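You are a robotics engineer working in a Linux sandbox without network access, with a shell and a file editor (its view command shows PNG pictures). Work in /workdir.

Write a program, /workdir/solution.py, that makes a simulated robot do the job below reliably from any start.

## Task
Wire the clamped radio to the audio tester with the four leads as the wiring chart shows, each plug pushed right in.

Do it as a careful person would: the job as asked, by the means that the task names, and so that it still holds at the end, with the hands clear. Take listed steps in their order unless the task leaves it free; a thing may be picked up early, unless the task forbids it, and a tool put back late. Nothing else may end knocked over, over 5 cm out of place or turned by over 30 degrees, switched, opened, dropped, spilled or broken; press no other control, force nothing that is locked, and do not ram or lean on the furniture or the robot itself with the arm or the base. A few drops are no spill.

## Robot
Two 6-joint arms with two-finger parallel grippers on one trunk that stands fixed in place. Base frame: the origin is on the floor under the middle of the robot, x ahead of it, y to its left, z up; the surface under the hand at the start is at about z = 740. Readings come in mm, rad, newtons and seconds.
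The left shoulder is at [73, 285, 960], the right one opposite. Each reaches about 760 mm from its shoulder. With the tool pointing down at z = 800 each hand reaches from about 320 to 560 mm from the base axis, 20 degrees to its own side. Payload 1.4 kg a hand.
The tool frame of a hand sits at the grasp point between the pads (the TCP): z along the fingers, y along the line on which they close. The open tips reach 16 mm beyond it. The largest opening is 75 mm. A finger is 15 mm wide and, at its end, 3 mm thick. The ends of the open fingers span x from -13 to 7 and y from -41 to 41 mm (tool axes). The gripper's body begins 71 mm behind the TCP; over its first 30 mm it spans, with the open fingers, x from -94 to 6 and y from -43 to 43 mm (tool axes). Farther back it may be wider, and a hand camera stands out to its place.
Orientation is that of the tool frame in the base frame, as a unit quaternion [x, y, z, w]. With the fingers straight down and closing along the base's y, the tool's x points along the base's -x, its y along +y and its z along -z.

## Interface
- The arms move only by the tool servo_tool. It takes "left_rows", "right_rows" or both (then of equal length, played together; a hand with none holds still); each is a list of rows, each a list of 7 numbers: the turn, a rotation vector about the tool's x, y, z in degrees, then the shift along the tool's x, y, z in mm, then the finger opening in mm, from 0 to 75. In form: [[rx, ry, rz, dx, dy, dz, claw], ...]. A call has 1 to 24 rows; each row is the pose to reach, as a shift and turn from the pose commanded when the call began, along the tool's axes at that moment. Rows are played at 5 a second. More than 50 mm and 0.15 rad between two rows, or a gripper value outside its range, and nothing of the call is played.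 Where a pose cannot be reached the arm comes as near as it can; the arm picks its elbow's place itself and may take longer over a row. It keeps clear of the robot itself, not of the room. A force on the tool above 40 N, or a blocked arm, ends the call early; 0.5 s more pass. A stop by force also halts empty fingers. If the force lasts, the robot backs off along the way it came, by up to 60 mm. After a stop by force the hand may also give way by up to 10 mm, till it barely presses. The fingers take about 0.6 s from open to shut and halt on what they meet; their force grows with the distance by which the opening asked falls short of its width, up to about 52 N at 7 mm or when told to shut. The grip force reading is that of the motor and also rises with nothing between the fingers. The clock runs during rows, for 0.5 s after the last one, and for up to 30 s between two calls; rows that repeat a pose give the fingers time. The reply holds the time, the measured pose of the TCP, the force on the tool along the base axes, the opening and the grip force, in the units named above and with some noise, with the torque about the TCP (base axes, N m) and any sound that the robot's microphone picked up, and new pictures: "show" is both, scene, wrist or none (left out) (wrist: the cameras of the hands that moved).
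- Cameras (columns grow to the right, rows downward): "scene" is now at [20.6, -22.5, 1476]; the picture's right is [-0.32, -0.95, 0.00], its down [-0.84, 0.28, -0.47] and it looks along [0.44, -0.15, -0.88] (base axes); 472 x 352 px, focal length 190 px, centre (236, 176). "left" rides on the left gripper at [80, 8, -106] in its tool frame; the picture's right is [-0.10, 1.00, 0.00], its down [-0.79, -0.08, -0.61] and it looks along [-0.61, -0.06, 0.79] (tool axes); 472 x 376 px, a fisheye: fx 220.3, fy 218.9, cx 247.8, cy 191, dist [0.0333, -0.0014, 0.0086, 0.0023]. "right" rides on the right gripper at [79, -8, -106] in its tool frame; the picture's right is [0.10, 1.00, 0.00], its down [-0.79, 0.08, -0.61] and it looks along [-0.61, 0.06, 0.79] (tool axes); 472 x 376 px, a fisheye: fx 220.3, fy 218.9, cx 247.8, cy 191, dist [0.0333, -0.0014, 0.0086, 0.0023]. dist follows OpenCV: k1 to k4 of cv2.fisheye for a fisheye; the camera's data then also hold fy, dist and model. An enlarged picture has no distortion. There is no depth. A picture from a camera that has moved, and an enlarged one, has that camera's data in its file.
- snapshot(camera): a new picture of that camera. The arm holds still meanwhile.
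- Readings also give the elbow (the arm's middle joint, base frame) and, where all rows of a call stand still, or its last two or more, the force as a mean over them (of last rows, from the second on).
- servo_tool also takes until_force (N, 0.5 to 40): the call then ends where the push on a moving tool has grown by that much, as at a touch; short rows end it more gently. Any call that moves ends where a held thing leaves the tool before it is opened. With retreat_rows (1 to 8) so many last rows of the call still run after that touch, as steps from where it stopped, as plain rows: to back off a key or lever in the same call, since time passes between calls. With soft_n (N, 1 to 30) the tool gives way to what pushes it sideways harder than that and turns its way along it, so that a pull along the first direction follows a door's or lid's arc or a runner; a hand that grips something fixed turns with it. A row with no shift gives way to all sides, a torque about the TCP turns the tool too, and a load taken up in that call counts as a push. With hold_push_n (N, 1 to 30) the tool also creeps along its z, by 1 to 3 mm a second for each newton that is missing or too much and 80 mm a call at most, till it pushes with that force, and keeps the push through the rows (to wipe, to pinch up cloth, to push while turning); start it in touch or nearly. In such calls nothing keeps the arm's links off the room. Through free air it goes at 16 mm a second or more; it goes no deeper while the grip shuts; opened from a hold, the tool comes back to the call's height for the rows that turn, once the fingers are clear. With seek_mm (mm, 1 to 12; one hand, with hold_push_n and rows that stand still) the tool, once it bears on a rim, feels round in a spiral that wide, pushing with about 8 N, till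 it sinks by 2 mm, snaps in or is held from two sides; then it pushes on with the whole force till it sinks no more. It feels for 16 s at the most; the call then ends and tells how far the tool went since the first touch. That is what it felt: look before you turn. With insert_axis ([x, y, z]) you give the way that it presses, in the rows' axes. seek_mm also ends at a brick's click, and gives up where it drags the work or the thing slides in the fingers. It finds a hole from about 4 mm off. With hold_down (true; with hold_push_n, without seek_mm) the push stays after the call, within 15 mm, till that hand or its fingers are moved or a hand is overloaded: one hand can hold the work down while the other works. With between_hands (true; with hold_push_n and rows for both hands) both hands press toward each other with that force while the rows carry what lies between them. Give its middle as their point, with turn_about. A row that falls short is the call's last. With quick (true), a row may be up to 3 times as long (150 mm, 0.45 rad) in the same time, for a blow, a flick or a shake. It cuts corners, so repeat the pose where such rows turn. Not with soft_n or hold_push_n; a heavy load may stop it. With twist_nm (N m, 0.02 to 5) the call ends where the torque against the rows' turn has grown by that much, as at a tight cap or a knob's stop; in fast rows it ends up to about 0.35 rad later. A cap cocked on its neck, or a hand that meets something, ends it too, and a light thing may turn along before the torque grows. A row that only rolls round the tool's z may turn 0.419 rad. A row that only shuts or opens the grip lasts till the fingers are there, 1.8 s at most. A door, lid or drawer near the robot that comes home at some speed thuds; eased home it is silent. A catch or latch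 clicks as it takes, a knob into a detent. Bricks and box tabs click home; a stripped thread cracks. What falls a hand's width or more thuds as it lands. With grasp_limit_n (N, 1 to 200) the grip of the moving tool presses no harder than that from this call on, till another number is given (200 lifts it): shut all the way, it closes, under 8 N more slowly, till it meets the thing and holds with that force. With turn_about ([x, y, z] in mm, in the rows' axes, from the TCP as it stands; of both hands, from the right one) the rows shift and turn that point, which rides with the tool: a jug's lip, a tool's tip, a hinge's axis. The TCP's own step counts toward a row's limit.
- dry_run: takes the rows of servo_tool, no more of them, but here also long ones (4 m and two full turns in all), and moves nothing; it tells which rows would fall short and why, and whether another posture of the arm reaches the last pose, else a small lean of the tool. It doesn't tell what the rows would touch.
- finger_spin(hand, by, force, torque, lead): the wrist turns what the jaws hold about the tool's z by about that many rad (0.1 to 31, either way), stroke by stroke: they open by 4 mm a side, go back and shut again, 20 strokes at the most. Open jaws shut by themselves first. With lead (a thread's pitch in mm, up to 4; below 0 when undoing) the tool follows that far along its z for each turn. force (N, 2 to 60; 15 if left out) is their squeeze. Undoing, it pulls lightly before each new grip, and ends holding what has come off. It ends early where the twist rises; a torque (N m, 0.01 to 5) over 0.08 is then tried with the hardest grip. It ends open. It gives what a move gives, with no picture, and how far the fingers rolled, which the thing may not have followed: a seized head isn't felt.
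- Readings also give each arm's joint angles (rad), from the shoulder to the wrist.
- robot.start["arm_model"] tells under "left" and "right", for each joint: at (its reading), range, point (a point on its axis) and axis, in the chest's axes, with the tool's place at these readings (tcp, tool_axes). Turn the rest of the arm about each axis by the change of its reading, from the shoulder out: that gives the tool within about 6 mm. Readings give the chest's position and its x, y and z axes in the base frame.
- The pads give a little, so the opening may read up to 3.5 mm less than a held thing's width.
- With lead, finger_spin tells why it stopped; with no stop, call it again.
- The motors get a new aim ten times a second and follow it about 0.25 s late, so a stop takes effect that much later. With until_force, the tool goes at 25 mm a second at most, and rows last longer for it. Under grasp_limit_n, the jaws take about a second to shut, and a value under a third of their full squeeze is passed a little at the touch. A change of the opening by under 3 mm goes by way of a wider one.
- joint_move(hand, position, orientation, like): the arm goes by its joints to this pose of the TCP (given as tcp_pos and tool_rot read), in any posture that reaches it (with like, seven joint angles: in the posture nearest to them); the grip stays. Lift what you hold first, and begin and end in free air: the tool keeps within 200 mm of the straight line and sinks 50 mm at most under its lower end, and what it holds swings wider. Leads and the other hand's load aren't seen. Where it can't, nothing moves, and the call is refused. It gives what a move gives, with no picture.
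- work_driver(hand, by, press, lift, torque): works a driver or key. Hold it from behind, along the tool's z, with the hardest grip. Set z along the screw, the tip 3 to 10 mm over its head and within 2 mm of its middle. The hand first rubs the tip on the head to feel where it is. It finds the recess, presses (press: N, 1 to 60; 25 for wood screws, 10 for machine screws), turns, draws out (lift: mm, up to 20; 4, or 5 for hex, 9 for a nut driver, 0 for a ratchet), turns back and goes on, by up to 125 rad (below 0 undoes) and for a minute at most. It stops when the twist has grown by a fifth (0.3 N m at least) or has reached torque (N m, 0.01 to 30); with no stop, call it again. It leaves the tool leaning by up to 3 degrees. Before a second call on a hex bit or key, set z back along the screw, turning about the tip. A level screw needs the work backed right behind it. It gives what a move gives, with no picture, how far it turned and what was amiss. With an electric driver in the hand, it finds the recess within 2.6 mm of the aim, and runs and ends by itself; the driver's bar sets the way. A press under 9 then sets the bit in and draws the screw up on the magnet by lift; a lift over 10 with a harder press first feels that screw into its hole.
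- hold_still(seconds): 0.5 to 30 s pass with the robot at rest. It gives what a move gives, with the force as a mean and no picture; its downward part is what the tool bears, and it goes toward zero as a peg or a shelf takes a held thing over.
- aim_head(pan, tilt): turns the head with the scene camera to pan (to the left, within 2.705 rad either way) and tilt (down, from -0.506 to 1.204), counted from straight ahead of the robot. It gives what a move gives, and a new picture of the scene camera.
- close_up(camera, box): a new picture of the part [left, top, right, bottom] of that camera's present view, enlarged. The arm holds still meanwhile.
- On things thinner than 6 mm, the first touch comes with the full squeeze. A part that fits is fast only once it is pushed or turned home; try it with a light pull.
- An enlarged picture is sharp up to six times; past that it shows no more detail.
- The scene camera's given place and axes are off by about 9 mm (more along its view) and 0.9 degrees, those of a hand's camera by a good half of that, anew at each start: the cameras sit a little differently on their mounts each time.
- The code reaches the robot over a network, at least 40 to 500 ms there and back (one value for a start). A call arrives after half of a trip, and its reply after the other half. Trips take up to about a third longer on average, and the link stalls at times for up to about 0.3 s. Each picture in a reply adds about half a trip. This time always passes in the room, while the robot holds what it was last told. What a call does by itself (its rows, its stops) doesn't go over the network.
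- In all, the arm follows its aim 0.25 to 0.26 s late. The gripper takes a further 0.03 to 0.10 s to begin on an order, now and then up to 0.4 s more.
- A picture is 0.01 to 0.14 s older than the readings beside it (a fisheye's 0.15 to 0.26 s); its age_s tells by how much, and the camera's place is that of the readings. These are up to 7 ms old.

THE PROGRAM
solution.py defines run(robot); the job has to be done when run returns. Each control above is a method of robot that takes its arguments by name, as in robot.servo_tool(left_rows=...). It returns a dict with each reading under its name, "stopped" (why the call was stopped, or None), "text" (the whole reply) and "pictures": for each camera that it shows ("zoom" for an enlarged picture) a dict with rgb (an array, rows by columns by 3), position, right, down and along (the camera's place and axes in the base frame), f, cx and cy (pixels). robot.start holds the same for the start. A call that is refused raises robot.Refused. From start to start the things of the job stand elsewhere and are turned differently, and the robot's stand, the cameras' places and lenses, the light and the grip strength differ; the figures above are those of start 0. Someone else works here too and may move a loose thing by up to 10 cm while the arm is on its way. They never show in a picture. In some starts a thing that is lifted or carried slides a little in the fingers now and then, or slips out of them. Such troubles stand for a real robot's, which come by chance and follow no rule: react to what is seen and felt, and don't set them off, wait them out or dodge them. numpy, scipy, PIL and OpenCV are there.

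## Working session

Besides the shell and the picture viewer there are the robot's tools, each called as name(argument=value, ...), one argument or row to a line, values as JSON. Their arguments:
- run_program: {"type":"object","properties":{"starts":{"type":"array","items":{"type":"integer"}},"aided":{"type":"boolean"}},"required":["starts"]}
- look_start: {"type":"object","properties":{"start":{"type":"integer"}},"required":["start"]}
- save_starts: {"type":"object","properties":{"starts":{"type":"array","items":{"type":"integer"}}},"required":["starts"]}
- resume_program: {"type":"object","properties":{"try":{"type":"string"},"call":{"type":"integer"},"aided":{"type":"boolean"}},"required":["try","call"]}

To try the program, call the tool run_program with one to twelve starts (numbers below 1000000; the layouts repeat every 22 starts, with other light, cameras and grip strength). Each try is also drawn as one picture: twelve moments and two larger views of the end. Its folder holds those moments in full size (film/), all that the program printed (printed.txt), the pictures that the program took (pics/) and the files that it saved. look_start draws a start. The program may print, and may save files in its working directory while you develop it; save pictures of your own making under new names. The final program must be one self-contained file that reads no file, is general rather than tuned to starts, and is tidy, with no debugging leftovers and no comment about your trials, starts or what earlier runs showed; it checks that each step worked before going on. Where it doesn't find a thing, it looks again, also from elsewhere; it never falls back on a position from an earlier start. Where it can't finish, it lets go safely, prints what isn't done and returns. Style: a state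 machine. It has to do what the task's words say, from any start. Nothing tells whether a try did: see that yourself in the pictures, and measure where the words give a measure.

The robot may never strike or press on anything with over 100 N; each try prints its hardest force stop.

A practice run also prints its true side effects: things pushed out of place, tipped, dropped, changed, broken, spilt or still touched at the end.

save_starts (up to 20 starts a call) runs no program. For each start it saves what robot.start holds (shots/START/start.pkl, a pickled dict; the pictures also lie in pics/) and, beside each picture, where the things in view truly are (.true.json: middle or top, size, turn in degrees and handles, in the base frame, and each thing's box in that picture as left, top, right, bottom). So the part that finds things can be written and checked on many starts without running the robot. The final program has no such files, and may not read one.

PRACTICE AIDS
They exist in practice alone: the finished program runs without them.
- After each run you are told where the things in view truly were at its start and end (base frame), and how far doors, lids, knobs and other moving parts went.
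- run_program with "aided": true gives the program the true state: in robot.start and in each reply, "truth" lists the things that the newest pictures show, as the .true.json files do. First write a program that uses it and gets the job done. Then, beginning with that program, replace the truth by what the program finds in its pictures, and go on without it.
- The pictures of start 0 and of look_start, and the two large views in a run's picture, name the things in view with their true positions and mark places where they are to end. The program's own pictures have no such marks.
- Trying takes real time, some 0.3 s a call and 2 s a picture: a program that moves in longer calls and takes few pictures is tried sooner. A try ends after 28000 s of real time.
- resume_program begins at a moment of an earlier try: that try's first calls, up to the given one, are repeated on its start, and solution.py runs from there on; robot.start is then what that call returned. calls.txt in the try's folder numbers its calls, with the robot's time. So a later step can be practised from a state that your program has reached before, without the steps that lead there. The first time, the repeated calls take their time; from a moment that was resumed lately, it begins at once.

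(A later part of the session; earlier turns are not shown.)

```bash
cd /workdir && cat dev/parts/00_head.py dev/parts/10_geometry.py dev/parts/50_arm.py
```

```text
"""Wire the clamped radio to the audio tester as the wiring chart shows.

Lengths are in mm and angles in rad. A pose is a 4 x 4 matrix in the base frame. A plug's frame sits in the
middle of its body with x along the pin; a panel's frame sits in the middle of its row of sockets with x into
the unit.
"""
import re
from collections import Counter
from dataclasses import dataclass, replace
from enum import Enum, auto
from itertools import combinations, islice, product

import cv2
import numpy as np
from numpy.linalg import inv, norm
from scipy.optimize import linear_sum_assignment
from scipy.spatial.transform import Rotation

BENCH_Z = 740.0
MAT_RGB = (112.0, 150.0, 112.0)
COLOURS = ("red", "yellow", "white", "black")
UNITS = ("radio", "tester")
ENDS = tuple(product(COLOURS, UNITS))

PLUG_HALF = np.array([15.0, 7.5, 7.5])
PLUG_ROUNDING = 2.5
PLUG_Z = BENCH_Z + PLUG_HALF[2]
GLINT = {"red": 0.15, "yellow": 0.15, "white": 0.05, "black": 0.3}          # of the outline, lost to reflections
PIN_LENGTH = {"red": 10.0, "yellow": 14.0, "white": 14.0, "black": 30.0}
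PIN_SHEEN = 1.4
PIN_RADIUS = {"red": 2.75, "yellow": 1.75, "white": 1.75, "black": 3.15}

SOCKETS = np.array([[0.0, y, 0.0] for y in (63, 21, -21, -63)])
SOCKET_Z = BENCH_Z + 46.0
LABEL_Z = 14.3
FACE = {"radio": (88.4, -27.5, 21.7), "tester": (93.8, -44.6, 21.7)}        # half width, foot, top
HOUSING = {"radio": ((-4, -101, -46), (175, 101, 27)), "tester": ((0, -95, -46), (141, 95, 23))}

FINGER = np.array([[7, 0, 16], [-3, 0, 16], [7, 3, 16], [-3, 3, 16],            # y counts from the pad outward
                   [7, 7, -5], [7, 0, -5], [-23, 0, -5], [-23, 5, -5],
                   [7, 0, -55], [7, 25, -55], [-70, 2, -55], [-70, 25, -55]], float)
FINGER_TIP = np.array([6.5, 1.5, 15.5])

OPEN, PINCH_OPEN = 27.0, 40.0               # the fingers' opening around a plug and around a cable
PINCHED = 3.0                               # the opening that holds a cable without crushing it
LEAST_LEAN = 0.3                            # of the hand, for it to clear the panel while pushing a plug in
HOVER = 60.0                                # above a lying plug, for the first look at it
CARRY_Z, TRAVEL_Z = BENCH_Z + 80, BENCH_Z + 135
# ---------------------------------------------------------------- geometry

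def unit(v):
    v = np.asarray(v, float)
    return v / (norm(v, axis=-1, keepdims=True) + 1e-12)


def turn(vector):
    return cv2.Rodrigues(np.asarray(vector, float))[0]


def turn_of(matrix):
    return Rotation.from_matrix(matrix).as_rotvec()


def pose(position=(0, 0, 0), rotation=None):
    T = np.eye(4)
    T[:3, 3] = position
    if rotation is not None:
        T[:3, :3] = rotation
    return T


def level_pose(position, yaw):
    return pose(position, turn([0, 0, yaw]))


def heading(T):
    return float(np.arctan2(T[1, 0], T[0, 0]))


def wrap(angle):
    return (angle + np.pi) % (2 * np.pi) - np.pi


def place(T, points):
    return np.asarray(points, float) @ T[:3, :3].T + T[:3, 3]


def nudged(T, step):
    """T shifted by step[:3] and turned by step[3:], in its own axes."""
    return T @ pose(step[:3], turn(step[3:6]))


def shifted(T, offset):
    return pose(offset) @ T


def apart(A, B):
    """Distance and angle between two poses."""
    return norm(A[:3, 3] - B[:3, 3]), norm(turn_of(A[:3, :3].T @ B[:3, :3]))


def corners(xs, ys, zs):
    return np.array(list(product(xs, ys, zs)), float)


def cuboid(T, low, high):
    return place(T, corners(*zip(low, high)))


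def lattice(low, high, step=12.0):
    return corners(*[np.linspace(a, b, int((b - a) / step) + 2) for a, b in zip(low, high)])


def straight(A, B, stride=40.0):
    """Poses along the straight way from A to B, without A."""
    spin, way = turn_of(B[:3, :3] @ A[:3, :3].T), B[:3, 3] - A[:3, 3]
    n = int(max(1, np.ceil(norm(way) / stride), np.ceil(norm(spin) / 0.145)))
    return [pose(A[:3, 3] + way * k / n, turn(spin * k / n) @ A[:3, :3]) for k in range(1, n + 1)]


def through(*poses, stride=40.0):
    return [T for A, B in zip(poses, poses[1:]) for T in straight(A, B, stride)]


def box_gap(points, low, high):
    """Signed distance of points from an axis-parallel box."""
    d = np.maximum(np.asarray(low) - points, points - np.asarray(high))
    return norm(np.maximum(d, 0), axis=-1) + np.minimum(d.max(-1), 0)

# ---------------------------------------------------------------- arms

class Interrupted(Exception):
    """A move ended early, or has no way."""


class Arm:
    """One arm. Its joints are soft, so the pose that it aims at and the pose that it reads are kept apart."""
    JOINTS = [0, 1, 3, 4, 5, 6]
    STIFFNESS = np.array([80e3, 80e3, 80e3, 10e3, 10e3, 10e3])          # N mm per rad
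    FRICTION = np.array([3.5, 10, 5, 6.5, 4.5, 5]) / 1000               # by so much a joint trails its aim
    WORKING = np.array([0.3, 0.5, 1.5, 1.0, 1.57, 0.0])
    FOLDED = np.array([-0.5, -0.5, 2.2, 1.2, 1.57, 0.0])

    def __init__(self, robot, side):
        self.robot, self.side = robot, side
        model, chest = robot.start["arm_model"][side], np.array(robot.start["chest position"])
        self.zero, self.limits = np.array(model["at"])[self.JOINTS], np.array(model["range"])[self.JOINTS]
        self.pivots, self.axes = np.array(model["point"])[self.JOINTS] + chest, unit(model["axis"])[self.JOINTS]
        self.zero_pose = pose(model["tcp"] + chest, Rotation.from_matrix(np.array(model["tool_axes"]).T).as_matrix())
        self._read(robot.start)
        self.aim, self.opening = self.tool, float(np.clip(self.gap, 0, 75))
        self.lens, self.lens_tool = View(robot.start["pictures"][side]), self.tool
        self.camera_offset = None
        self.rest = self.FOLDED.copy()
        self.lag, self.unsure = np.zeros(6), True
        self.heard = Counter()

    def _read(self, reply):
        side = self.side
        self.tool = pose(reply[f"{side}_tcp_pos"], Rotation.from_quat(reply[f"{side}_tool_rot"]).as_matrix())
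        self.joints = np.array(reply[f"{side}_joint angles"])[self.JOINTS]
        self.gap, self.squeeze = reply[f"{side}_finger_gap"], reply[f"{side}_grasp_force"]

    def _call(self, control, **arguments):
        reply = control(**arguments)
        self.heard.update(re.findall(r"\w+", str(reply.get("heard"))))
        return reply

    def forward(self, joints):
        """The tool's pose at these joint angles, and its Jacobian."""
        T, pivots, axes = np.eye(4), [], []
        for pivot, axis, angle in zip(self.pivots, self.axes, joints - self.zero):
            pivots.append(place(T, pivot))
            axes.append(T[:3, :3] @ axis)
            rotation = turn(axis * angle)
            T = T @ pose(pivot - rotation @ pivot, rotation)
        T = T @ self.zero_pose
        return T, np.vstack([np.cross(axes, T[:3, 3] - np.array(pivots)).T, np.transpose(axes)])

    def solve(self, T, margin=0.0):
        """Joint angles that reach T and keep `margin` from their limits and from a straight elbow, or None."""
        low, high = self.limits[:, 0] + margin, self.limits[:, 1] - margin
        low[2] = 0.3 + 3 * margin
        joints, weights = self.WORKING, np.array([1, 1, 1, 200, 200, 200])
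        for _ in range(30):
            there, jacobian = self.forward(joints)
            error = weights * np.r_[T[:3, 3] - there[:3, 3], turn_of(T[:3, :3] @ there[:3, :3].T)]
            if norm(error) < 0.05:
                return joints
            jacobian = jacobian * weights[:, None]
            step = np.linalg.solve(jacobian.T @ jacobian + 4 * np.eye(6), jacobian.T @ error)
            joints = np.clip(joints + step * min(1, 0.5 / np.abs(step).max()), low, high)
        return None

    def reaches(self, *poses):
        return all(self.solve(T, 0.1) is not None for T in poses)

    def unsteadiness(self, T):
        """How prone the arm is to sway at T, with its elbow near straight or its wrist bent far sideways."""
        joints = self.angles(T)
        return ramp(joints[2], 1.0, 0.6) + 0.18 * ramp(abs(joints[4] - np.pi / 2), 0.42, 0.55)

    def points(self, gap):
        """Points that fill the fingers, the gripper's body, the camera and the wrist, in the tool frame."""
        fingers = [lattice([np.interp(z, [-55, 16], [-70, -3]), 0, z], [7, np.interp(z, [-55, -5, 16], [25, 7, 3]), z])
                   for z in np.linspace(-66, 16, 9)]
        finger = np.vstack(fingers) + [0, gap / 2, 0]
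        camera = place(inv(self.lens_tool), self.lens.origin) + [5, 0, -6]
        return np.vstack([finger, finger * [1, -1, 1], lattice([-94, -43, -101], [6, 43, -71]),
                          lattice(camera - 22, camera + 22), lattice([-85, -48, -240], [5, 48, -101], 30)])

    def play(self, poses, opening=None, **options):
        """Aims at these poses in turn. Raises Interrupted at a stop that was not asked for."""
        self.opening = self.opening if opening is None else float(opening)
        for first in range(0, len(poses), 24):
            part = poses[first:first + 24]
            steps = [inv(self.aim) @ T for T in part]
            rows = [np.r_[np.degrees(turn_of(D[:3, :3])), D[:3, 3], self.opening].tolist() for D in steps]
            reply = self._call(self.robot.servo_tool, **{f"{self.side}_rows": rows}, **options)
            self._read(reply)
            self.aim = self.tool if reply["stopped"] else part[-1]
            self.unsure |= bool(reply["stopped"])
            if reply["stopped"] and "until_force" not in options:
                raise Interrupted(reply["stopped"])

    def turns(self, A, B):
        """How far the joints turn to take the tool from A to B, both near where it is."""
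        weights = np.array([1, 1, 1, 200, 200, 200])
        way = np.r_[B[:3, 3] - A[:3, 3], turn_of(B[:3, :3] @ A[:3, :3].T)]
        return np.linalg.lstsq(self.forward(self.joints)[1] * weights[:, None], way * weights, rcond=0.01)[0]

    def turned(self, T, turns):
        """T carried along with the tool when the joints turn so far."""
        return self.forward(self.joints + turns)[0] @ inv(self.forward(self.joints)[0]) @ T

    def glide(self, poses, opening=None, **options):
        """Plays poses that end in free air. Where the tool comes to rest tells anew where the robot truly aims."""
        way = [self.aim] + poses
        self.play(poses, opening, **options)
        for A, B in list(zip(way, way[1:]))[-4:]:
            self.lag = np.clip(self.lag + self.turns(A, B), -self.FRICTION, self.FRICTION)
        surprise = self.lag - self.turns(self.tool, self.aim)
        if not self.unsure and apart(way[0], way[-1])[0] < 55:
            surprise = 0.5 * np.clip(surprise, -0.012, 0.012)
        self.aim, self.unsure = self.turned(self.aim, surprise), False

    def go(self, *poses, opening=None, stride=30.0, **options):
        self.glide(through(self.aim, *poses, stride=stride), opening, **options)

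    def grip(self, opening, **options):
        self.play([self.aim] * 2, opening, **options)

    def touch_down(self, T):
        """Lowers the hand from above T till it bears on the mat; a stop well above T comes from the joints' friction."""
        for _ in range(4):
            self.play(straight(self.aim, shifted(T, [0, 0, -24]), 4), until_force=4)
            if self.tool[2, 3] < T[2, 3] + 6.5:
                break

    def arc(self, postures, count):
        """The tool's poses while the joints turn evenly from here through these postures."""
        start = self.solve(self.aim)
        postures = [self.joints if start is None else start, *postures]
        return [self.forward(q)[0] for a, b in zip(postures, postures[1:]) for q in np.linspace(a, b, count)]

    def swing(self, *postures, opening=None):
        way, stops = self.arc(postures, 200), [self.aim]
        for T, following in zip(way, way[1:]):
            if (np.array(apart(stops[-1], following)) > (40, 0.12)).any():
                stops.append(T)
        self.glide(through(*stops, way[-1], stride=49), opening)

    def travel(self, T, opening=None):
        """Goes to T in a straight line if the arm can follow one, else by its joints."""
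        if all(self.solve(X) is not None for X in straight(self.aim, T)):
            self.go(T, opening=opening)
        else:
            self.swing(self.angles(T), opening=opening)

    def angles(self, T):
        joints = self.solve(T)
        if joints is None:
            raise Interrupted("out of reach")
        return joints

    def leading(self, T):
        """The aim that brings the tool to T although its joints stick."""
        return self.turned(T, self.FRICTION * np.clip(self.turns(self.tool, T) / 0.004, -1, 1))

    def pressing(self, T, point, force):
        """The aim that bends the joints just so that the tool, held at T, bears on `point` with this force."""
        joints = self.angles(T)
        torques = self.forward(joints)[1].T @ np.r_[force, np.cross(point - T[:3, 3], force)]
        return self.forward(np.clip(joints + torques / self.STIFFNESS, *self.limits.T))[0]

    def look(self, points):
        """An enlarged picture of these points from the hand's camera, once the arm has stopped swaying."""
        offset = np.zeros(3) if self.camera_offset is None else self.camera_offset
        for attempt in range(4):
            if attempt:
                self._read(self._call(self.robot.hold_still, seconds=attempt))
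            box = self.lens.frame(place(self.lens_tool, place(inv(self.tool), points) - offset))
            picture = self._call(self.robot.close_up, camera=self.side, box=box)["pictures"]["zoom"]
            sway = picture["position"] - place(self.tool @ inv(self.lens_tool), self.lens.origin)
            self.tool = shifted(self.tool, sway)
            if norm(sway) < 1:
                break
        return View(picture, self.tool[:3, :3] @ offset, self.lens.mat)

    def fingers(self):
        return finger_bodies(self.tool, self.gap)


def leaning(lean):
    """The tool's axes in a plug's frame: fingers down, and tipped toward the pin by `lean`."""
    return turn([0, -lean, 0]) @ np.diag([-1.0, 1.0, -1.0])


@dataclass(frozen=True)
class Hold:
    """A way to grip a plug; with `backward` the hand is turned round, which serves only for moving the plug."""
    lean: float
    roll: float = 0.0
    backward: bool = False

    @property
    def cost(self):
        return (abs(self.lean - 0.58) + abs(self.roll)) / 0.44 + self.backward

    @property
    def pushes(self):
        return self.lean > LEAST_LEAN and not self.backward

    @property
    def upright(self):
        return replace(self, roll=0.0)

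    @property
    def pose(self):
        """The tool's pose in the plug's frame: above cables on the mat, and short of the plug's front."""
        axes = leaning(self.lean)
        heel, toe = axes @ FINGER[0], axes @ FINGER[1]
        ahead = min(4.0, 8.5 - 24.5 * np.tan(0.75 - self.lean)) if self.pushes else 4.0
        return (pose(rotation=turn([self.roll, 0, 0]) @ turn([0, 0, np.pi * self.backward]))
                @ pose([ahead - toe[0], 0, 4.3 - PLUG_HALF[2] - heel[2]], axes))
```

```bash
cd /workdir && cat dev/parts/40_plug.py dev/parts/30_scene.py; cat dev/hook.py; cat dev/brief.sh; cat dev/show.py
```

```text
# ---------------------------------------------------------------- fingers and plugs, seen from a hand

def finger_bodies(tool, gap):
    """Both fingers as convex pieces."""
    return [place(tool, (piece + [0, gap / 2, 0]) * [1, side, 1])
            for side in (1, -1) for piece in (FINGER[:8], FINGER[4:])]


def camera_offset(view, tool, gap):
    """How far the hand's camera truly lies from its given place (tool axes), judged by the fingertips, or None."""
    maps = colour_maps(view.image, view.mat)
    dark = (view.image.max(2) < 0.75 * view.mat[1]) & (maps["mat"] < 0.5)
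    labels = cv2.connectedComponents(cv2.morphologyEx(dark.astype(np.uint8), cv2.MORPH_OPEN, disc(2)))[1]
    rows, sums = [], []
    for side in (1, -1):
        tip = (FINGER_TIP + [0, gap / 2, 0]) * [1, side, 1]
        end, root = view.project(place(tool, [tip, tip + [0, 2 * side, -18]]))
        near = np.zeros(labels.shape, np.uint8)
        cv2.circle(near, tuple(int(v) for v in root), int(1.2 * norm(end - root)), 1, -1)
        finger = np.argwhere(labels == np.bincount(labels[(near > 0) & (labels > 0)], minlength=1).argmax())[:, ::-1]
        finger = finger[norm(finger - end, axis=1) < 1.5 * norm(end - root)]
        if len(finger) < 100:
            return None
        forward = finger @ unit(end - root)
        ray = view.ray(finger[forward > forward.max() - 3].mean(0)) @ tool[:3, :3]
        rows.append(np.eye(3) - np.outer(ray, ray))
        sums.append(rows[-1] @ (tip - place(inv(tool), view.origin)))
    offset = np.linalg.lstsq(np.vstack(rows), np.concatenate(sums), rcond=None)[0]
    return offset if norm(offset) < 26 and norm(np.vstack(rows) @ offset - np.concatenate(sums)) < 1.5 else None


def silhouette(core, rounding, eye):
    """Points about 1 mm apart on the outline of a convex body seen from `eye`, and the outward directions there.

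    The body is the hull of the points `core`, grown by `rounding`."""
    plane = np.linalg.svd(eye[None])[2][1:].T * norm(eye)
    hull = core[cv2.convexHull((unit(core - eye) @ plane).astype(np.float32), returnPoints=False)[:, 0]]
    points, outward = [], []
    for a, b in zip(hull, np.roll(hull, -1, 0)):
        normal = unit(np.cross(b - a, a - eye))
        normal *= np.sign(normal @ (a - core.mean(0)))
        count = int(norm((unit(b - eye) - unit(a - eye)) @ plane)) + 1
        points.extend(np.linspace(a, b, count) + normal * rounding)
        outward.extend([normal] * count)
    return np.array(points), np.array(outward)


def sight_gap(points, line, eye):
    """How far points appear from the nearest point of a line, seen from `eye`."""
    return norm(unit(points - eye)[:, None] - unit(line - eye), axis=2).min(1) * norm(eye)


class PlugFinder:
    """Finds a plug of one colour in a picture by its colour and its outline."""
    HIDDEN = 0.4                # what a point counts that another lead covers

    def __init__(self, view, colour):
        self.view, self.colour = view, colour
        maps = colour_maps(view.image, view.mat, 0.45)
        self.fill = self.skin = maps[colour].astype(np.float32)
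        r, g, b = np.moveaxis(np.log(view.image + 8), -1, 0)
        grey = np.minimum(r + b - 2 * g, 0)
        self.inner = {"red": r - g, "yellow": (r + g) / 2 - b, "white": grey + np.minimum(r, b),
                      "black": grey - np.minimum(np.maximum(r, g), np.float32(np.log(view.mat[1] + 8)))}[colour]
        self.spill = self.fill * np.float32(0.6 if colour in ("red", "yellow") else 0)
        if colour == "black":
            self.skin = np.maximum(self.fill, maps["grey"]).astype(np.float32)
        self.bare = (maps["mat"] * (1 - self.skin) * (colour != "black")).astype(np.float32)
        maps = colour_maps(view.image, view.mat)
        others = {"red": ("yellow", "white"), "yellow": ("red", "white")}.get(colour, ("red", "yellow"))
        leads = (sum(maps[other] for other in others) > 0.7).astype(np.uint8)
        self.covered = cv2.dilate(cv2.morphologyEx(leads, cv2.MORPH_OPEN, disc(4)), disc(2))

    def outline(self, T):
        """Points on the plug's outline, and the outward directions there, in its frame.

        The glossy black body mirrors the mat where it is seen edge-on, so its long pin stands in for those parts."""
        eye = place(inv(T), self.view.origin)
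        core = corners(*zip(PLUG_ROUNDING - PLUG_HALF, PLUG_HALF - PLUG_ROUNDING))
        points, outward = silhouette(core, PLUG_ROUNDING - GLINT[self.colour], eye)
        clear = sight_gap(points, np.linspace([-18, 0, 0], [-45, 0, -4], 12), eye) > 3
        if self.colour == "black":
            facing = np.sign(points) * unit(eye)
            clear &= ~((facing[:, :2] > 0) & (facing[:, :2] < 0.45) & (np.abs(points[:, :2]) > PLUG_HALF[:2] - 1.5)
                       & (points[:, 2:] < 4)).any(1)
            axis = np.linspace([PLUG_HALF[0], 0, 0], [PLUG_HALF[0] + PIN_LENGTH["black"] - PIN_SHEEN, 0, 0], 20)
            ring = 1.2 * np.array([[0, np.cos(a), np.sin(a)] for a in np.arange(0, 6.2, np.pi / 4)])
            pin, away = silhouette(np.vstack([axis[0] + ring, axis[-1] + ring]), PIN_SHEEN, eye)
            ahead = eye[0] + (pin[:, 0] - eye[0]) * (eye[2] - PLUG_HALF[2]) / (eye[2] - pin[:, 2]) > PLUG_HALF[0] + 1
            clear &= (sight_gap(points, axis, eye) > 3) | (ahead.sum() < 3)
            return np.vstack([points[clear], pin[ahead]]), np.vstack([outward[clear], away[ahead]])
        return points[clear], outward[clear]

    def scores(self, T, shifts, margin):
        """How well the plug fits at the pose T moved by each of these shifts, from 0 to 1."""
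        points, outward = (part[::2] for part in self.outline(T))
        body = corners([-10, -3, 4], [-4, 0, 4], [3])
        inside, outside, middle = (self.view.project(place(T, ring) + (shifts @ T[:3, :3].T)[:, None])
                                   for ring in (points - margin * outward, points + margin * outward, body))
        edge = ramp(pick(self.inner, inside) - pick(self.inner, outside), 0.03, 0.3)
        edge = edge * pick(self.skin, inside) * (1 - pick(self.spill, outside)) - pick(self.bare, inside)
        edge = np.where(pick(self.covered, inside) | pick(self.covered, outside), self.HIDDEN, edge)
        fill = np.where(pick(self.covered, middle), self.HIDDEN, pick(self.fill, middle))
        return (0.7 * edge.mean(1) + 0.3 * fill.mean(1)) * self.view.sees(place(T, shifts), 10)

    def search(self, guess, shifts, turns):
        """The best fitting pose among these shifts and turns of a guess."""
        found = []
        for vector in turns:
            T = guess @ pose(rotation=turn(vector))
            local = shifts @ turn(vector)
            scores = self.scores(T, local, 1.5) - 0.001 * norm(shifts, axis=1) - 0.1 * norm(vector)
            found.append((scores.max(), T @ pose(local[scores.argmax()])))
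        return max(found, key=lambda item: item[0])[1]

    def fit(self, T, prior, spread):
        """The pose refined on the outline, and how well it fits, from 0 to 1."""
        for reach in (2.5, 1.8, 1.2, 0.8):
            points, outward = self.outline(T)
            misfit, _ = outline_misfit(self.view, T, points, outward, reach, self.covered, self.inner)
            T = settle(T, [(misfit, 0.2 + 0.25 * reach)], prior, spread)
        hidden = pick(self.covered, self.view.project(place(T, points))).sum()
        share = ((np.abs(misfit(T)) < 0.5).sum() + self.HIDDEN * hidden) / len(points)
        self.quality = share, self.scores(T, np.zeros((1, 3)), 1.2)[0]
        return T, (share + self.scores(T, np.zeros((1, 3)), 1.2)[0]) / 2

    def has_cable(self, T):
        """Whether the cable leaves the end that the pose takes for the rear."""
        strips = (place(T, corners(way * np.arange(22, 32, 2), range(-4, 5), [0])).reshape(5, 9, 3) for way in (-1, 1))
        rear, front = (pick(self.fill, self.view.project(strip)).max(1).mean() for strip in strips)
        return rear > 0.5 or rear > front

    def on_bench(self, guess, radius):
        """A lying plug within `radius` of a guess: its pose, or None."""
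        steps, sure = np.arange(-radius, radius + 1, 2.0), radius < 20
        T = self.search(guess, corners(steps, steps, [0]), corners([0], [0], np.radians(np.arange(-24, 25, 8))))
        T, fitness = self.fit(T, guess if sure else T, [4, 6, 4, 0.04, 0.03, 0.1] if sure else [10, 10, 8, 0.06, 0.06, 0.2])
        return T if fitness > (0.6 if sure else 0.52) else None

    def in_hand(self, guess):
        """A plug between the fingers, or None. It may have slid in them, but keeps the pitch that it was gripped at."""
        across = np.cross(unit(place(inv(guess), self.view.origin) * [1, 0, 1]), [0, 1, 0])
        T = self.search(guess, np.outer(np.arange(-8, 8.1, 0.5), across), np.zeros((1, 3)))
        T, fitness = self.fit(T, T, [2, 0.2, 2, 0.003, 0.006, 0.003])
        return T if fitness > 0.5 else None
# ---------------------------------------------------------------- the bench, seen from the head

class Bench:
    """The mat's outline, and a grid over it for pictures as from straight above."""
    CELL = 1.5

    def __init__(self, front, back, right, left):
        self.front, self.back, self.right, self.left = front, back, right, left
        self.xs = np.arange(min(back, front + 600), front - 40, -self.CELL)
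        self.ys = np.arange(left + 40, right - 40, -self.CELL)

    def moved(self, offset):
        return Bench(self.front + offset[0], self.back + offset[0], self.right + offset[1], self.left + offset[1])

    def part(self, near, far, first, last):
        """The corners of a part of the mat: mm from its front edge, and shares of its width from the left."""
        return corners([self.front + near, self.front + far], np.interp([first, last], [0, 1], [self.left, self.right]), [BENCH_Z])

    def grid(self, z):
        x, y = np.meshgrid(self.xs, self.ys, indexing="ij")
        return np.dstack([x, y, np.full_like(x, z)])

    def cells(self, points):
        points = np.asarray(points, float)
        return np.stack([self.ys[0] - points[..., 1], self.xs[0] - points[..., 0]], -1) / self.CELL

    def inside(self, points):
        """How far points lie within the mat's outline."""
        return -box_gap(np.asarray(points, float)[..., :2], (self.front, self.right), (self.back, self.left))


def bare_mat(view, points):
    """Which points of a grid show the mat itself, rather than its mirror image in a glossy face."""
    mat = (colour_maps(view.colours(points), view.mat)["mat"] > 0.8) & view.sees(points)
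    return cv2.medianBlur(mat.astype(np.uint8), 5)


def find_bench(view):
    x, y = np.meshgrid(np.arange(100.0, 1100, 3), np.arange(-900.0, 700, 3), indexing="ij")
    points = np.dstack([x, y, np.full_like(x, BENCH_Z)])
    mat = bare_mat(view, points)
    labels = cv2.connectedComponents(cv2.morphologyEx(mat, cv2.MORPH_CLOSE, disc(4)))[1]
    green = labels == np.bincount(labels[mat > 0], minlength=2).argmax()
    rows, columns = np.nonzero(green.sum(1) > 60)[0], np.nonzero(green.sum(0) > 40)[0]
    if len(rows) < 100 or len(columns) < 150:
        return None
    return Bench(x[rows[0], 0], x[rows[-1], 0], y[0, columns[0]], y[0, columns[-1]])


def find_units(view, bench):
    """Rough panel poses: the two notches that the units cut into the free mat, the left one first."""
    points = bench.grid(BENCH_Z)
    other = (1 - bare_mat(view, points)) & (bench.inside(points) > 25) & view.sees(points)
    other = cv2.morphologyEx(other, cv2.MORPH_OPEN, np.ones((41, 61), np.uint8))
    reach = np.where(other.any(0), (other[::-1] > 0).argmax(0), len(other))
    count, labels = cv2.connectedComponents((np.abs(reach - np.percentile(reach, 25)) < 25).astype(np.uint8)[None])
    spans = [np.nonzero(labels[0] == k)[0] for k in range(1, count)]
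    return [pose([bench.xs[-1] + bench.CELL * np.median(reach[span]), bench.ys[span].mean(), SOCKET_Z])
            for span in spans if 150 < len(span) * bench.CELL < 260]


def face_grid(panel, cell, half_width, low, high):
    y, z = np.meshgrid(np.arange(half_width, -half_width - 1e-6, -cell), np.arange(high, low - 1e-6, -cell))
    return place(panel, np.dstack([0 * y, y, z]))


def find_holes(view, panel):
    """Pixels of four evenly spaced holes in a row near the supposed panel, from left to right, or None."""
    cell = 0.4
    points = face_grid(panel, cell, 135, -85, 85)
    dark = ink(view.colours(points), int(13 / cell))
    count, labels, boxes, _ = cv2.connectedComponentsWithStats((dark > 0.35).astype(np.uint8))
    spots = []
    for k in range(1, count):
        width, height, area = boxes[k, 2] * cell, boxes[k, 3] * cell, boxes[k, 4] * cell ** 2
        if 3 < width < 11 and 2.5 < height < 11 and 0.6 < width / height < 1.6 and area > 0.62 * width * height:
            spot = cv2.dilate((labels == k).astype(np.uint8), disc(2))
            rim = cv2.dilate(spot, disc(4)) > spot
            if (dark[rim] > 0.3).mean() < 0.02:
                spots.append(np.average(points[spot > 0], 0, np.clip(dark[spot > 0] - 0.15, 0, 0.3)))
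    spots = sorted(spots, key=lambda spot: -spot @ panel[:3, 1])[:24]
    rows = [np.array(row) for row in combinations(spots, 4)]
    rows = [row for row in rows if 33 < norm(row[3] - row[0]) / 3 < 54 and abs(row[3, 2] - row[0, 2]) < 30]
    uneven = [np.abs(np.diff(row, 2, axis=0)).max() for row in rows]
    return view.project(rows[int(np.argmin(uneven))]) if rows and min(uneven) < 4 else None


def top_view(views, bench):
    """The bench as from straight above, pieced together from several pictures."""
    points = bench.grid(PLUG_Z)
    rgb, best = np.zeros(points.shape, np.uint8), np.zeros(points.shape[:2])
    for view in views:
        pixels = view.project(points)
        worth = np.clip(np.minimum(pixels, view.size - 1 - pixels).min(-1), 0, 30) * view.focal[0]
        better = worth > best
        tile = view.colours(points)
        tile = np.clip(tile * np.array(MAT_RGB) / mat_colour(tile[worth > 0]), 0, 255)
        rgb[better], best[better] = tile[better], worth[better]
    return rgb, best > 0


def plug_stencils(colour, yaw, cell):
    """Weights that favour a body with its cable behind it and none of its colour around it; and those surroundings."""
    reach = int(42 / cell)
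    y, x = np.meshgrid(*[np.arange(reach, -reach - 1, -1) * cell] * 2)
    ahead, aside = x * np.cos(yaw) + y * np.sin(yaw), np.abs(y * np.cos(yaw) - x * np.sin(yaw))
    body = (np.abs(ahead) < 15) & (aside < 7)
    tail = (ahead < -17) & (ahead > -34) & (aside < 2.5)
    beside = (ahead < 26) & (ahead > -30) & (aside < 17) & ((aside > 11) | (ahead > 20) & (aside > 4)
                                                            | (ahead < -20) & (aside > 6.5))
    beyond = (ahead > 18) & (ahead < 38) & (aside < 3) & ((colour != "white") | (ahead > 30))
    parts = ((body, 0.85), (tail, 0.15), (beside, -0.6), (beyond, -0.1))
    return sum(part * weight / part.sum() for part, weight in parts), beside / beside.sum()
< truncated lines 259-272 >
...side(bench.grid(PLUG_Z)) > -3)
        maps = colour_maps(self.rgb, np.array(MAT_RGB))
        self.maps = {colour: (maps[colour] * self.seen).astype(np.float32) for colour in COLOURS}
        self.bare = np.clip(maps["mat"] + maps["red"] + maps["yellow"], 0, 1).astype(np.float32)

    def plugs(self, colour):
        """Up to four likely plugs of one colour as (score, pose), the likeliest first."""
        yaws, scores = np.radians(np.arange(0, 360, 6)), []
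        for yaw in yaws:
            own, around = plug_stencils(colour, yaw, self.bench.CELL)
            scores.append(cv2.filter2D(self.maps[colour], -1, own, borderType=cv2.BORDER_CONSTANT)
                          - 0.6 * ramp(cv2.filter2D(self.bare, -1, around), 0.65, 0.25))
        scores = np.array(scores)
        best, found = scores.max(0), []
        while len(found) < 4 and best.max() > 0.62:
            row, column = np.unravel_index(best.argmax(), best.shape)
            found.append((float(best.max()), level_pose([self.bench.xs[row], self.bench.ys[column], PLUG_Z],
                                                        wrap(yaws[scores[:, row, column].argmax()]))))
            cv2.ellipse(best, (int(column), int(row)), (20, 9), -90 - np.degrees(heading(found[-1][1])), 0, 360, 0, -1)
        return found

    def room(self, colour):
        """For each cell, its distance from the other leads."""
        others = sum(self.maps[other] for other in COLOURS if other != colour) > 0.5
        others = cv2.morphologyEx(others.astype(np.uint8), cv2.MORPH_OPEN, np.ones((2, 2), np.uint8))
        return cv2.distanceTransform(1 - others, cv2.DIST_L2, 3) * self.bench.CELL

    def at(self, cells, points):
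        return pick(cells, self.bench.cells(np.atleast_2d(points)))

    def strand(self, colour, start=None):
        """The points of a lead that hang together with the one nearest to `start`, and how far along it each lies.

        Without a start, it is the hindmost point of the largest piece."""
        within = self.bench.inside(self.bench.grid(PLUG_Z)) > 14
        lead = ((self.maps[colour] > 0.4) & within).astype(np.uint8)
        hidden = cv2.dilate(lead, disc(20)) & within & (~self.seen | (self.room(colour) < 4))
        _, labels, boxes, _ = cv2.connectedComponentsWithStats(cv2.dilate(lead, disc(1)) | hidden)
        bridged = ((boxes[labels, 2:4].max(-1) * self.bench.CELL > 60) & (labels > 0)).astype(np.uint8)
        cells = np.argwhere(lead & bridged)
        points = self.bench.grid(PLUG_Z)[tuple(cells.T)]
        along, front = np.full(lead.shape, np.inf), np.zeros_like(lead)
        if len(cells):
            pieces = labels[tuple(cells.T)]
            start = points[pieces == np.bincount(pieces).argmax()][0] if start is None else start
            front[tuple(cells[norm(points[:, :2] - start[:2], axis=1).argmin()])] = 1
        for step in range(300):
            along[(front > 0) & np.isinf(along)] = 2 * step * self.bench.CELL
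            front = cv2.dilate(front, disc(2)) & bridged
        along = along[tuple(cells.T)]
        return points[np.isfinite(along)], along[np.isfinite(along)]
# ================= development hooks =================
import os, pickle, time, traceback, sys
np.set_printoptions(precision=1, suppress=True, linewidth=220)
DBG = {'n': 0, 't': 0.0, 'truth': None, 'state': '', 'W': None, 'reply': None, 'pic': None}
os.makedirs('dbg', exist_ok=True)
LOG = open('log.txt', 'w', buffering=1)
def log(*a): print(f"{DBG['t']:6.1f}", *a, file=LOG)
def _six(T): return np.r_[T[:3, 3], np.degrees(turn_of(T[:3, :3]))]
def _dots(im, px, col, r=0.9):
    for u in np.asarray(px).reshape(-1, 2):
        if np.abs(u).max() < 5000: cv2.circle(im, tuple(int(x) for x in np.round(u * 16)), int(r * 16), col, -1, cv2.LINE_AA, 4)
def _save(tag, im, text='', **data):
    DBG['n'] += 1; name = f"dbg/{DBG['n']:03d}_{tag}"
    im = im.copy(); cv2.putText(im, f"{DBG['n']} {tag} {text}", (3, 13), 0, 0.42, (0, 255, 255), 1, cv2.LINE_AA)
    cv2.imwrite(name + '.jpg', im[:, :, ::-1], [cv2.IMWRITE_JPEG_QUALITY, 88])
    if data: pickle.dump(data, open(name + '.pkl', 'wb'))
    return DBG['n']
def _vd(v): return {k: x for k, x in v.__dict__.items() if k != 'image'}
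def _wrap(cls, name, after):
    f = getattr(cls, name)
    def g(self, *a, **k):
        r = f(self, *a, **k)
        try: after(self, r, *a, **k)
        except Exception: log('HOOK', traceback.format_exc())
        return r
    setattr(cls, name, g)
def _true(colour, p):
    ts = [t for t in DBG['truth'] or [] if t['name'] == colour + ' plug']
    if not ts: return ''
    t = min(ts, key=lambda t: norm(np.array(t['centre']) - p)); return "true %d %d %d yaw %d tilt %d" % (*t['centre'], (t['yaw'] + 270) % 360 - 180, t['tilt'])
def _plug(tag):
    def after(self, T, guess, *a):
        im = self.view.rgb.copy(); job = DBG['W'].job; X = T if T is not None else getattr(self, 'last', T)
        if X is not None:
            _dots(im, self.view.project(place(X, self.outline(X)[0][::2])), (255, 0, 255) if T is not None else (255, 0, 0))
            _dots(im, self.view.project(place(X, [[15 + PIN_LENGTH[job.colour], 0, 0]])), (0, 255, 255), 2)
        n = _save(tag, im, f'{self.quality[0]:.2f} {self.quality[1]:.2f}', view=_vd(self.view), guess=guess, T=T, tool=job.arm.tool, colour=job.colour, gap=job.arm.gap, args=a)
        if X is not None:
            rel = _six(inv(job.arm.tool @ inv(job.hold.pose)) @ X)
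            log(f'  [{n}] {tag} {"" if T is not None else "NONE"} q {self.quality[0]:.2f} {self.quality[1]:.2f} at {X[:3, 3]} {np.degrees(heading(X)):.0f} rel {rel}', _six(inv(guess) @ X)[[0, 2]] if tag == 'hand' else '', _true(job.colour, X[:3, 3]))
    return after
_wrap(PlugFinder, 'fit', lambda self, r, *a: setattr(self, 'last', r[0]))
_wrap(PlugFinder, 'on_bench', _plug('bench')); _wrap(PlugFinder, 'in_hand', _plug('hand'))
def _learn(self, T, view, hidden):
    im = view.rgb.copy(); im[hidden > 0] //= 2
    if T is not None: _dots(im, view.project(place(T, np.r_[self.rim, SOCKETS])), (255, 0, 255))
    n = _save('learn', im, view=_vd(view), hidden=hidden, pose=self.pose, name=self.name, T=T)
    log(f'  [{n}] learn', self.name, np.round(getattr(self, 'quality', 0), 2).tolist(), None if T is None else _six(T), 'guess', _six(self.pose))
_wrap(Panel, 'learn', _learn)
MOVES = []
_glide = Arm.glide
def glide(self, poses, *a, **k):
    rec = dict(state=DBG['state'], side=self.side, n=DBG['n'], t=DBG['t'], q0=self.joints, unsure=self.unsure, dist=apart(self.aim, poses[-1])[0])
    _glide(self, poses, *a, **k)
    rec.update(q=self.joints, lag=self.turns(self.tool, poses[-1]), model=self.lag, err=self.tool[:3, 3] - poses[-1][:3, 3]); MOVES.append(rec); pickle.dump(MOVES, open('dbg/moves.pkl', 'wb'))
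Arm.glide = glide
_look = Arm.look
def look(self, points):
    DBG['view'] = _look(self, points); return DBG['view']
Arm.look = look
_find_cable = Wiring.find_cable
def find_cable(self, pinch):
    r = None
    try:
        r = _find_cable(self, pinch); return r
    finally:
        v = DBG['view']; im = v.rgb.copy(); _dots(im, v.project(place(pinch, [[0, 0, 14]])), (255, 0, 0), 2)
        if r is not None: _dots(im, v.project(place(r, [[x, 0, 14] for x in (-8, 0, 8)])), (255, 0, 255), 2)
        n = _save('cable', im, view=_vd(v), pinch=pinch, tool=self.job.arm.tool); log(f'  [{n}] cable', None if r is None else _six(inv(pinch) @ r))
Wiring.find_cable = find_cable
_wrap(Wiring, 'presence', lambda self, r, c, n: log('  presence', c, n, round(float(r), 2)))
_wrap(Wiring, 'lift', lambda self, r, arm, plug: log('  gap', arm.gap))
_wrap(Planner, 'job', lambda self, r, c, n, p, arms: len(arms) == 1 and log('  replanned', r and (np.degrees([r.hold.lean, r.hold.roll]), r.spot is not None)))
_wrap(Arm, 'grip', lambda self, r, o, **k: o < 5 and log('  shut', self.gap, DBG['reply'][self.side + '_grasp_force']))
_wrap(Panel, 'track', lambda self, T, view, hidden, guess, reach: DBG.update(track=(self, T, view, hidden, guess, reach)))
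def _sight(self, ok, *a):
    P, T, view, hidden, guess, reach = DBG['track']; im = view.rgb.copy(); arm = self.job.arm; X = arm.tool @ self.grip
    cv2.drawContours(im, cv2.findContours(hidden, cv2.RETR_LIST, cv2.CHAIN_APPROX_NONE)[0], -1, (0, 120, 255), 1)
    if T is not None: _dots(im, view.project(place(T, P.rim)), (255, 0, 255)); _dots(im, view.project(place(T, SOCKETS)), (255, 128, 0), 1.6)
    _dots(im, view.project(place(X, PlugFinder(view, self.job.colour).outline(X)[0][::2])), (0, 255, 0))
    _dots(im, view.project(place(X, [[15 + PIN_LENGTH[self.job.colour], 0, 0]])), (0, 255, 255), 1.6)
    n = _save('sight', im, f"{DBG['state']} {self.miss if T is not None else 'NONE'}", view=_vd(view), hidden=hidden, guess=guess, reach=reach, name=P.name, T=T, tool=arm.tool, grip=self.grip, colour=self.job.colour, gap=arm.gap)
    if T is None: log(f'  [{n}] sight NONE', np.round(getattr(P, 'quality', 0), 2).tolist())
    else: log(f'  [{n}] miss', self.miss, 'tilt', _six(inv(T) @ X)[3:], 'q', *[int(x) for x in P.quality], _true(self.job.colour, X[:3, 3]))
_wrap(Wiring, 'sight', _sight)
def _choose(self, job):
    L = self.layout; b = L.bench; im = L.rgb.copy(); im[~L.seen] = im[~L.seen] * 0.6
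    for c in COLOURS:
        for sc, T in self.loose[c]:
            a, e = b.cells(place(T, [[0, 0, 0], [30, 0, 0]])).astype(int); cv2.arrowedLine(im, tuple(map(int, a)), tuple(map(int, e)), (255, 0, 255), 1)
            cv2.putText(im, f'{sc:.2f}', (int(a[0]) - 10, int(a[1]) - 9), 0, 0.33, (0, 0, 255), 1)
    pt = lambda T: tuple(int(x) for x in b.cells(T[:3, 3])); text = 'None'
    if isinstance(job, Job):
        cv2.circle(im, pt(job.plug), 16, (0, 255, 255), 1); h = job.hold
        if job.spot is not None: cv2.circle(im, pt(job.spot), 8, (0, 0, 255), 1)
        text = f'{job.colour} {job.arm.side} -> {job.unit}{"" if job.spot is None else " RELAY"} cost {job.cost:.1f} lean {np.degrees(h.lean):.0f} roll {np.degrees(h.roll):.0f}{" back" * h.backward}' + ('' if job.spot is None else f' spot {job.spot[:2, 3]} {np.degrees(heading(job.spot)):.0f}')
        extra = f'at {job.plug[:2, 3]} {np.degrees(heading(job.plug)):.0f} ' + _true(job.colour, job.plug[:3, 3])
    elif job:
        cv2.arrowedLine(im, pt(job.tool), pt(shifted(job.tool, job.pull)), (0, 255, 255), 1); text = f'tug {job.colour} {job.arm.side}'; extra = f'{job.tool[:2, 3]} by {job.pull[:2]}'
    else: extra = ''
    n = _save('layout', im, text, layout=dict(rgb=L.rgb, seen=L.seen, bench=(b.front, b.back, b.right, b.left)), panels={k: p.pose for k, p in self.work.panels.items()}, seated=set(self.work.seated), sockets=self.work.sockets, failures=dict(self.work.failures))
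    log(f'[{n}] JOB', text, extra)
_wrap(Planner, 'choose', _choose)
_camera_offset = camera_offset
def camera_offset(view, tool, gap):
    r = _camera_offset(view, tool, gap); n = _save('tips', view.rgb, view=_vd(view), tool=tool, gap=gap); log(f'  [{n}] offset', r); return r
for _s in State:
    if _s is not State.DONE:
        def _mk(name, f):
            def g(self):
                DBG['state'] = name
                if name not in ('choose', 'line_up', 'carry', 'grasp', 'approach'): log(name.upper())
                try: return f(self)
                except Exception as e: log('!!', name, type(e).__name__, str(e)[:160]); raise
            return g
        setattr(Wiring, _s.name.lower(), _mk(_s.name.lower(), getattr(Wiring, _s.name.lower())))
class _Robot:
    def __init__(self, robot): self._r = robot; self.start = robot.start; self.Refused = robot.Refused; self.calls = self.pics = 0
    def __getattr__(self, name):
        def call(**k):
            r = getattr(self._r, name)(**k); self.calls += 1; self.pics += len(r.get('pictures') or ())
            DBG['t'] = r.get('t', DBG['t']); DBG['reply'] = r
            if r.get('truth') is not None and r.get('pictures'): DBG['truth'] = r['truth']
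            if name == 'hold_still': log('  sway')
            if r.get('heard'): log('  heard', r['heard'])
            if r.get('stopped'): log('  stopped', r['stopped'][8:75])
            x = [l for l in r.get('text', '').split('\n') if 'short' in l or 'reach' in l or 'clear' in l]
            if x: log('  note', x[0][:160])
            return r
        return call
def run(robot):
    R = _Robot(robot); W = DBG['W'] = Wiring(R); t0 = time.time(); c0 = time.process_time()
    try: W.run()
    except Exception: log(traceback.format_exc()); raise
    finally:
        if W.work: pickle.dump({k: p.__dict__ for k, p in W.work.panels.items()}, open('dbg/panels.pkl', 'wb'))
        log('END seated', len(W.work.seated) if W.work else None, 'rounds', W.rounds, 'calls', R.calls, 'pics', R.pics, f'real {time.time() - t0:.0f} cpu {time.process_time() - c0:.0f}')
#!/bin/bash
# one line per job
for d in /workdir/runs/$1*; do echo "== $(basename $d)"; python3 - $d/log.txt <<'PY'
import sys,re
out=''
for l in open(sys.argv[1]):
    t=l[:6].strip(); b=l[7:].strip()
    if 'JOB' in b: out+='\n'+t+' '+re.sub(r' cost [\d.-]+| true.*','',b).replace('JOB ','')+' |'
    elif ' bench ' in b: out+='b' if 'NONE' not in b else 'B'
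    elif ' hand ' in b[:14]: out+=' h' if 'NONE' not in b else ' H'
    elif 'miss' in b: out+='.'
    elif 'sight NONE' in b: out+='?'
    elif b in('ENTER','PUSH','BACK_OFF','RELEASE','RELAY'): out+={'ENTER':'E','PUSH':'P','BACK_OFF':'<','RELEASE':' OK','RELAY':' laid'}[b]
    elif b.startswith('heard'): out+='*' if 'snap' in b else '('+b+')'
    elif b.startswith('!!'): out+=' !!'+b[3:70].replace('Interrupted ','')
    elif b.startswith('gap') and abs(float(b[4:])-14.1)>0.6: out+=' '+b
    elif b.startswith('shut') and abs(float(b.split()[1])-14.7)>1: out+=' '+b
    elif b.startswith('replanned'): out+=' '+b+' '
    elif b.startswith('presence'): out+=' '+b.split()[1][0]+b.split()[3]
    elif b.startswith('stopped') and 'as much as' not in b: out+=' [stop]'
    elif b=='sway': out+='~'
    elif b.startswith('note'): out+=' [note]'
    elif b.startswith('END') or 'HOOK' in b or 'Error' in l or b.startswith('LOST'): out+='\n'+t+' '+b
print(out.strip())
PY
done
import sys,glob,cv2,numpy as np,os
# usage: show.py run cols scale n n n-m ...
run=glob.glob('/workdir/runs/'+sys.argv[1]+'*')[0] if not os.path.isdir('/workdir/runs/'+sys.argv[1]) else '/workdir/runs/'+sys.argv[1]
cols=int(sys.argv[2]); k=float(sys.argv[3]); ns=[]
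for a in sys.argv[4:]:
    if '-' in a: lo,hi=map(int,a.split('-')); ns+=range(lo,hi+1)
    else: ns.append(int(a))
ims=[cv2.imread(glob.glob(f'{run}/dbg/{n:03d}_*.jpg')[0]) for n in ns]
ims=[cv2.resize(i,None,fx=k,fy=k,interpolation=cv2.INTER_AREA if k<1 else cv2.INTER_CUBIC) for i in ims]
rows=[ims[i:i+cols] for i in range(0,len(ims),cols)]
W=max(sum(i.shape[1] for i in r) for r in rows); out=[]
for r in rows:
    h=max(i.shape[0] for i in r); o=np.zeros((h,W,3),np.uint8); x=0
    for i in r: o[:i.shape[0],x:x+i.shape[1]]=i; x+=i.shape[1]
    out.append(o)
out=np.vstack(out); cv2.imwrite('/workdir/tmp/a.png',out); print(out.shape)
```

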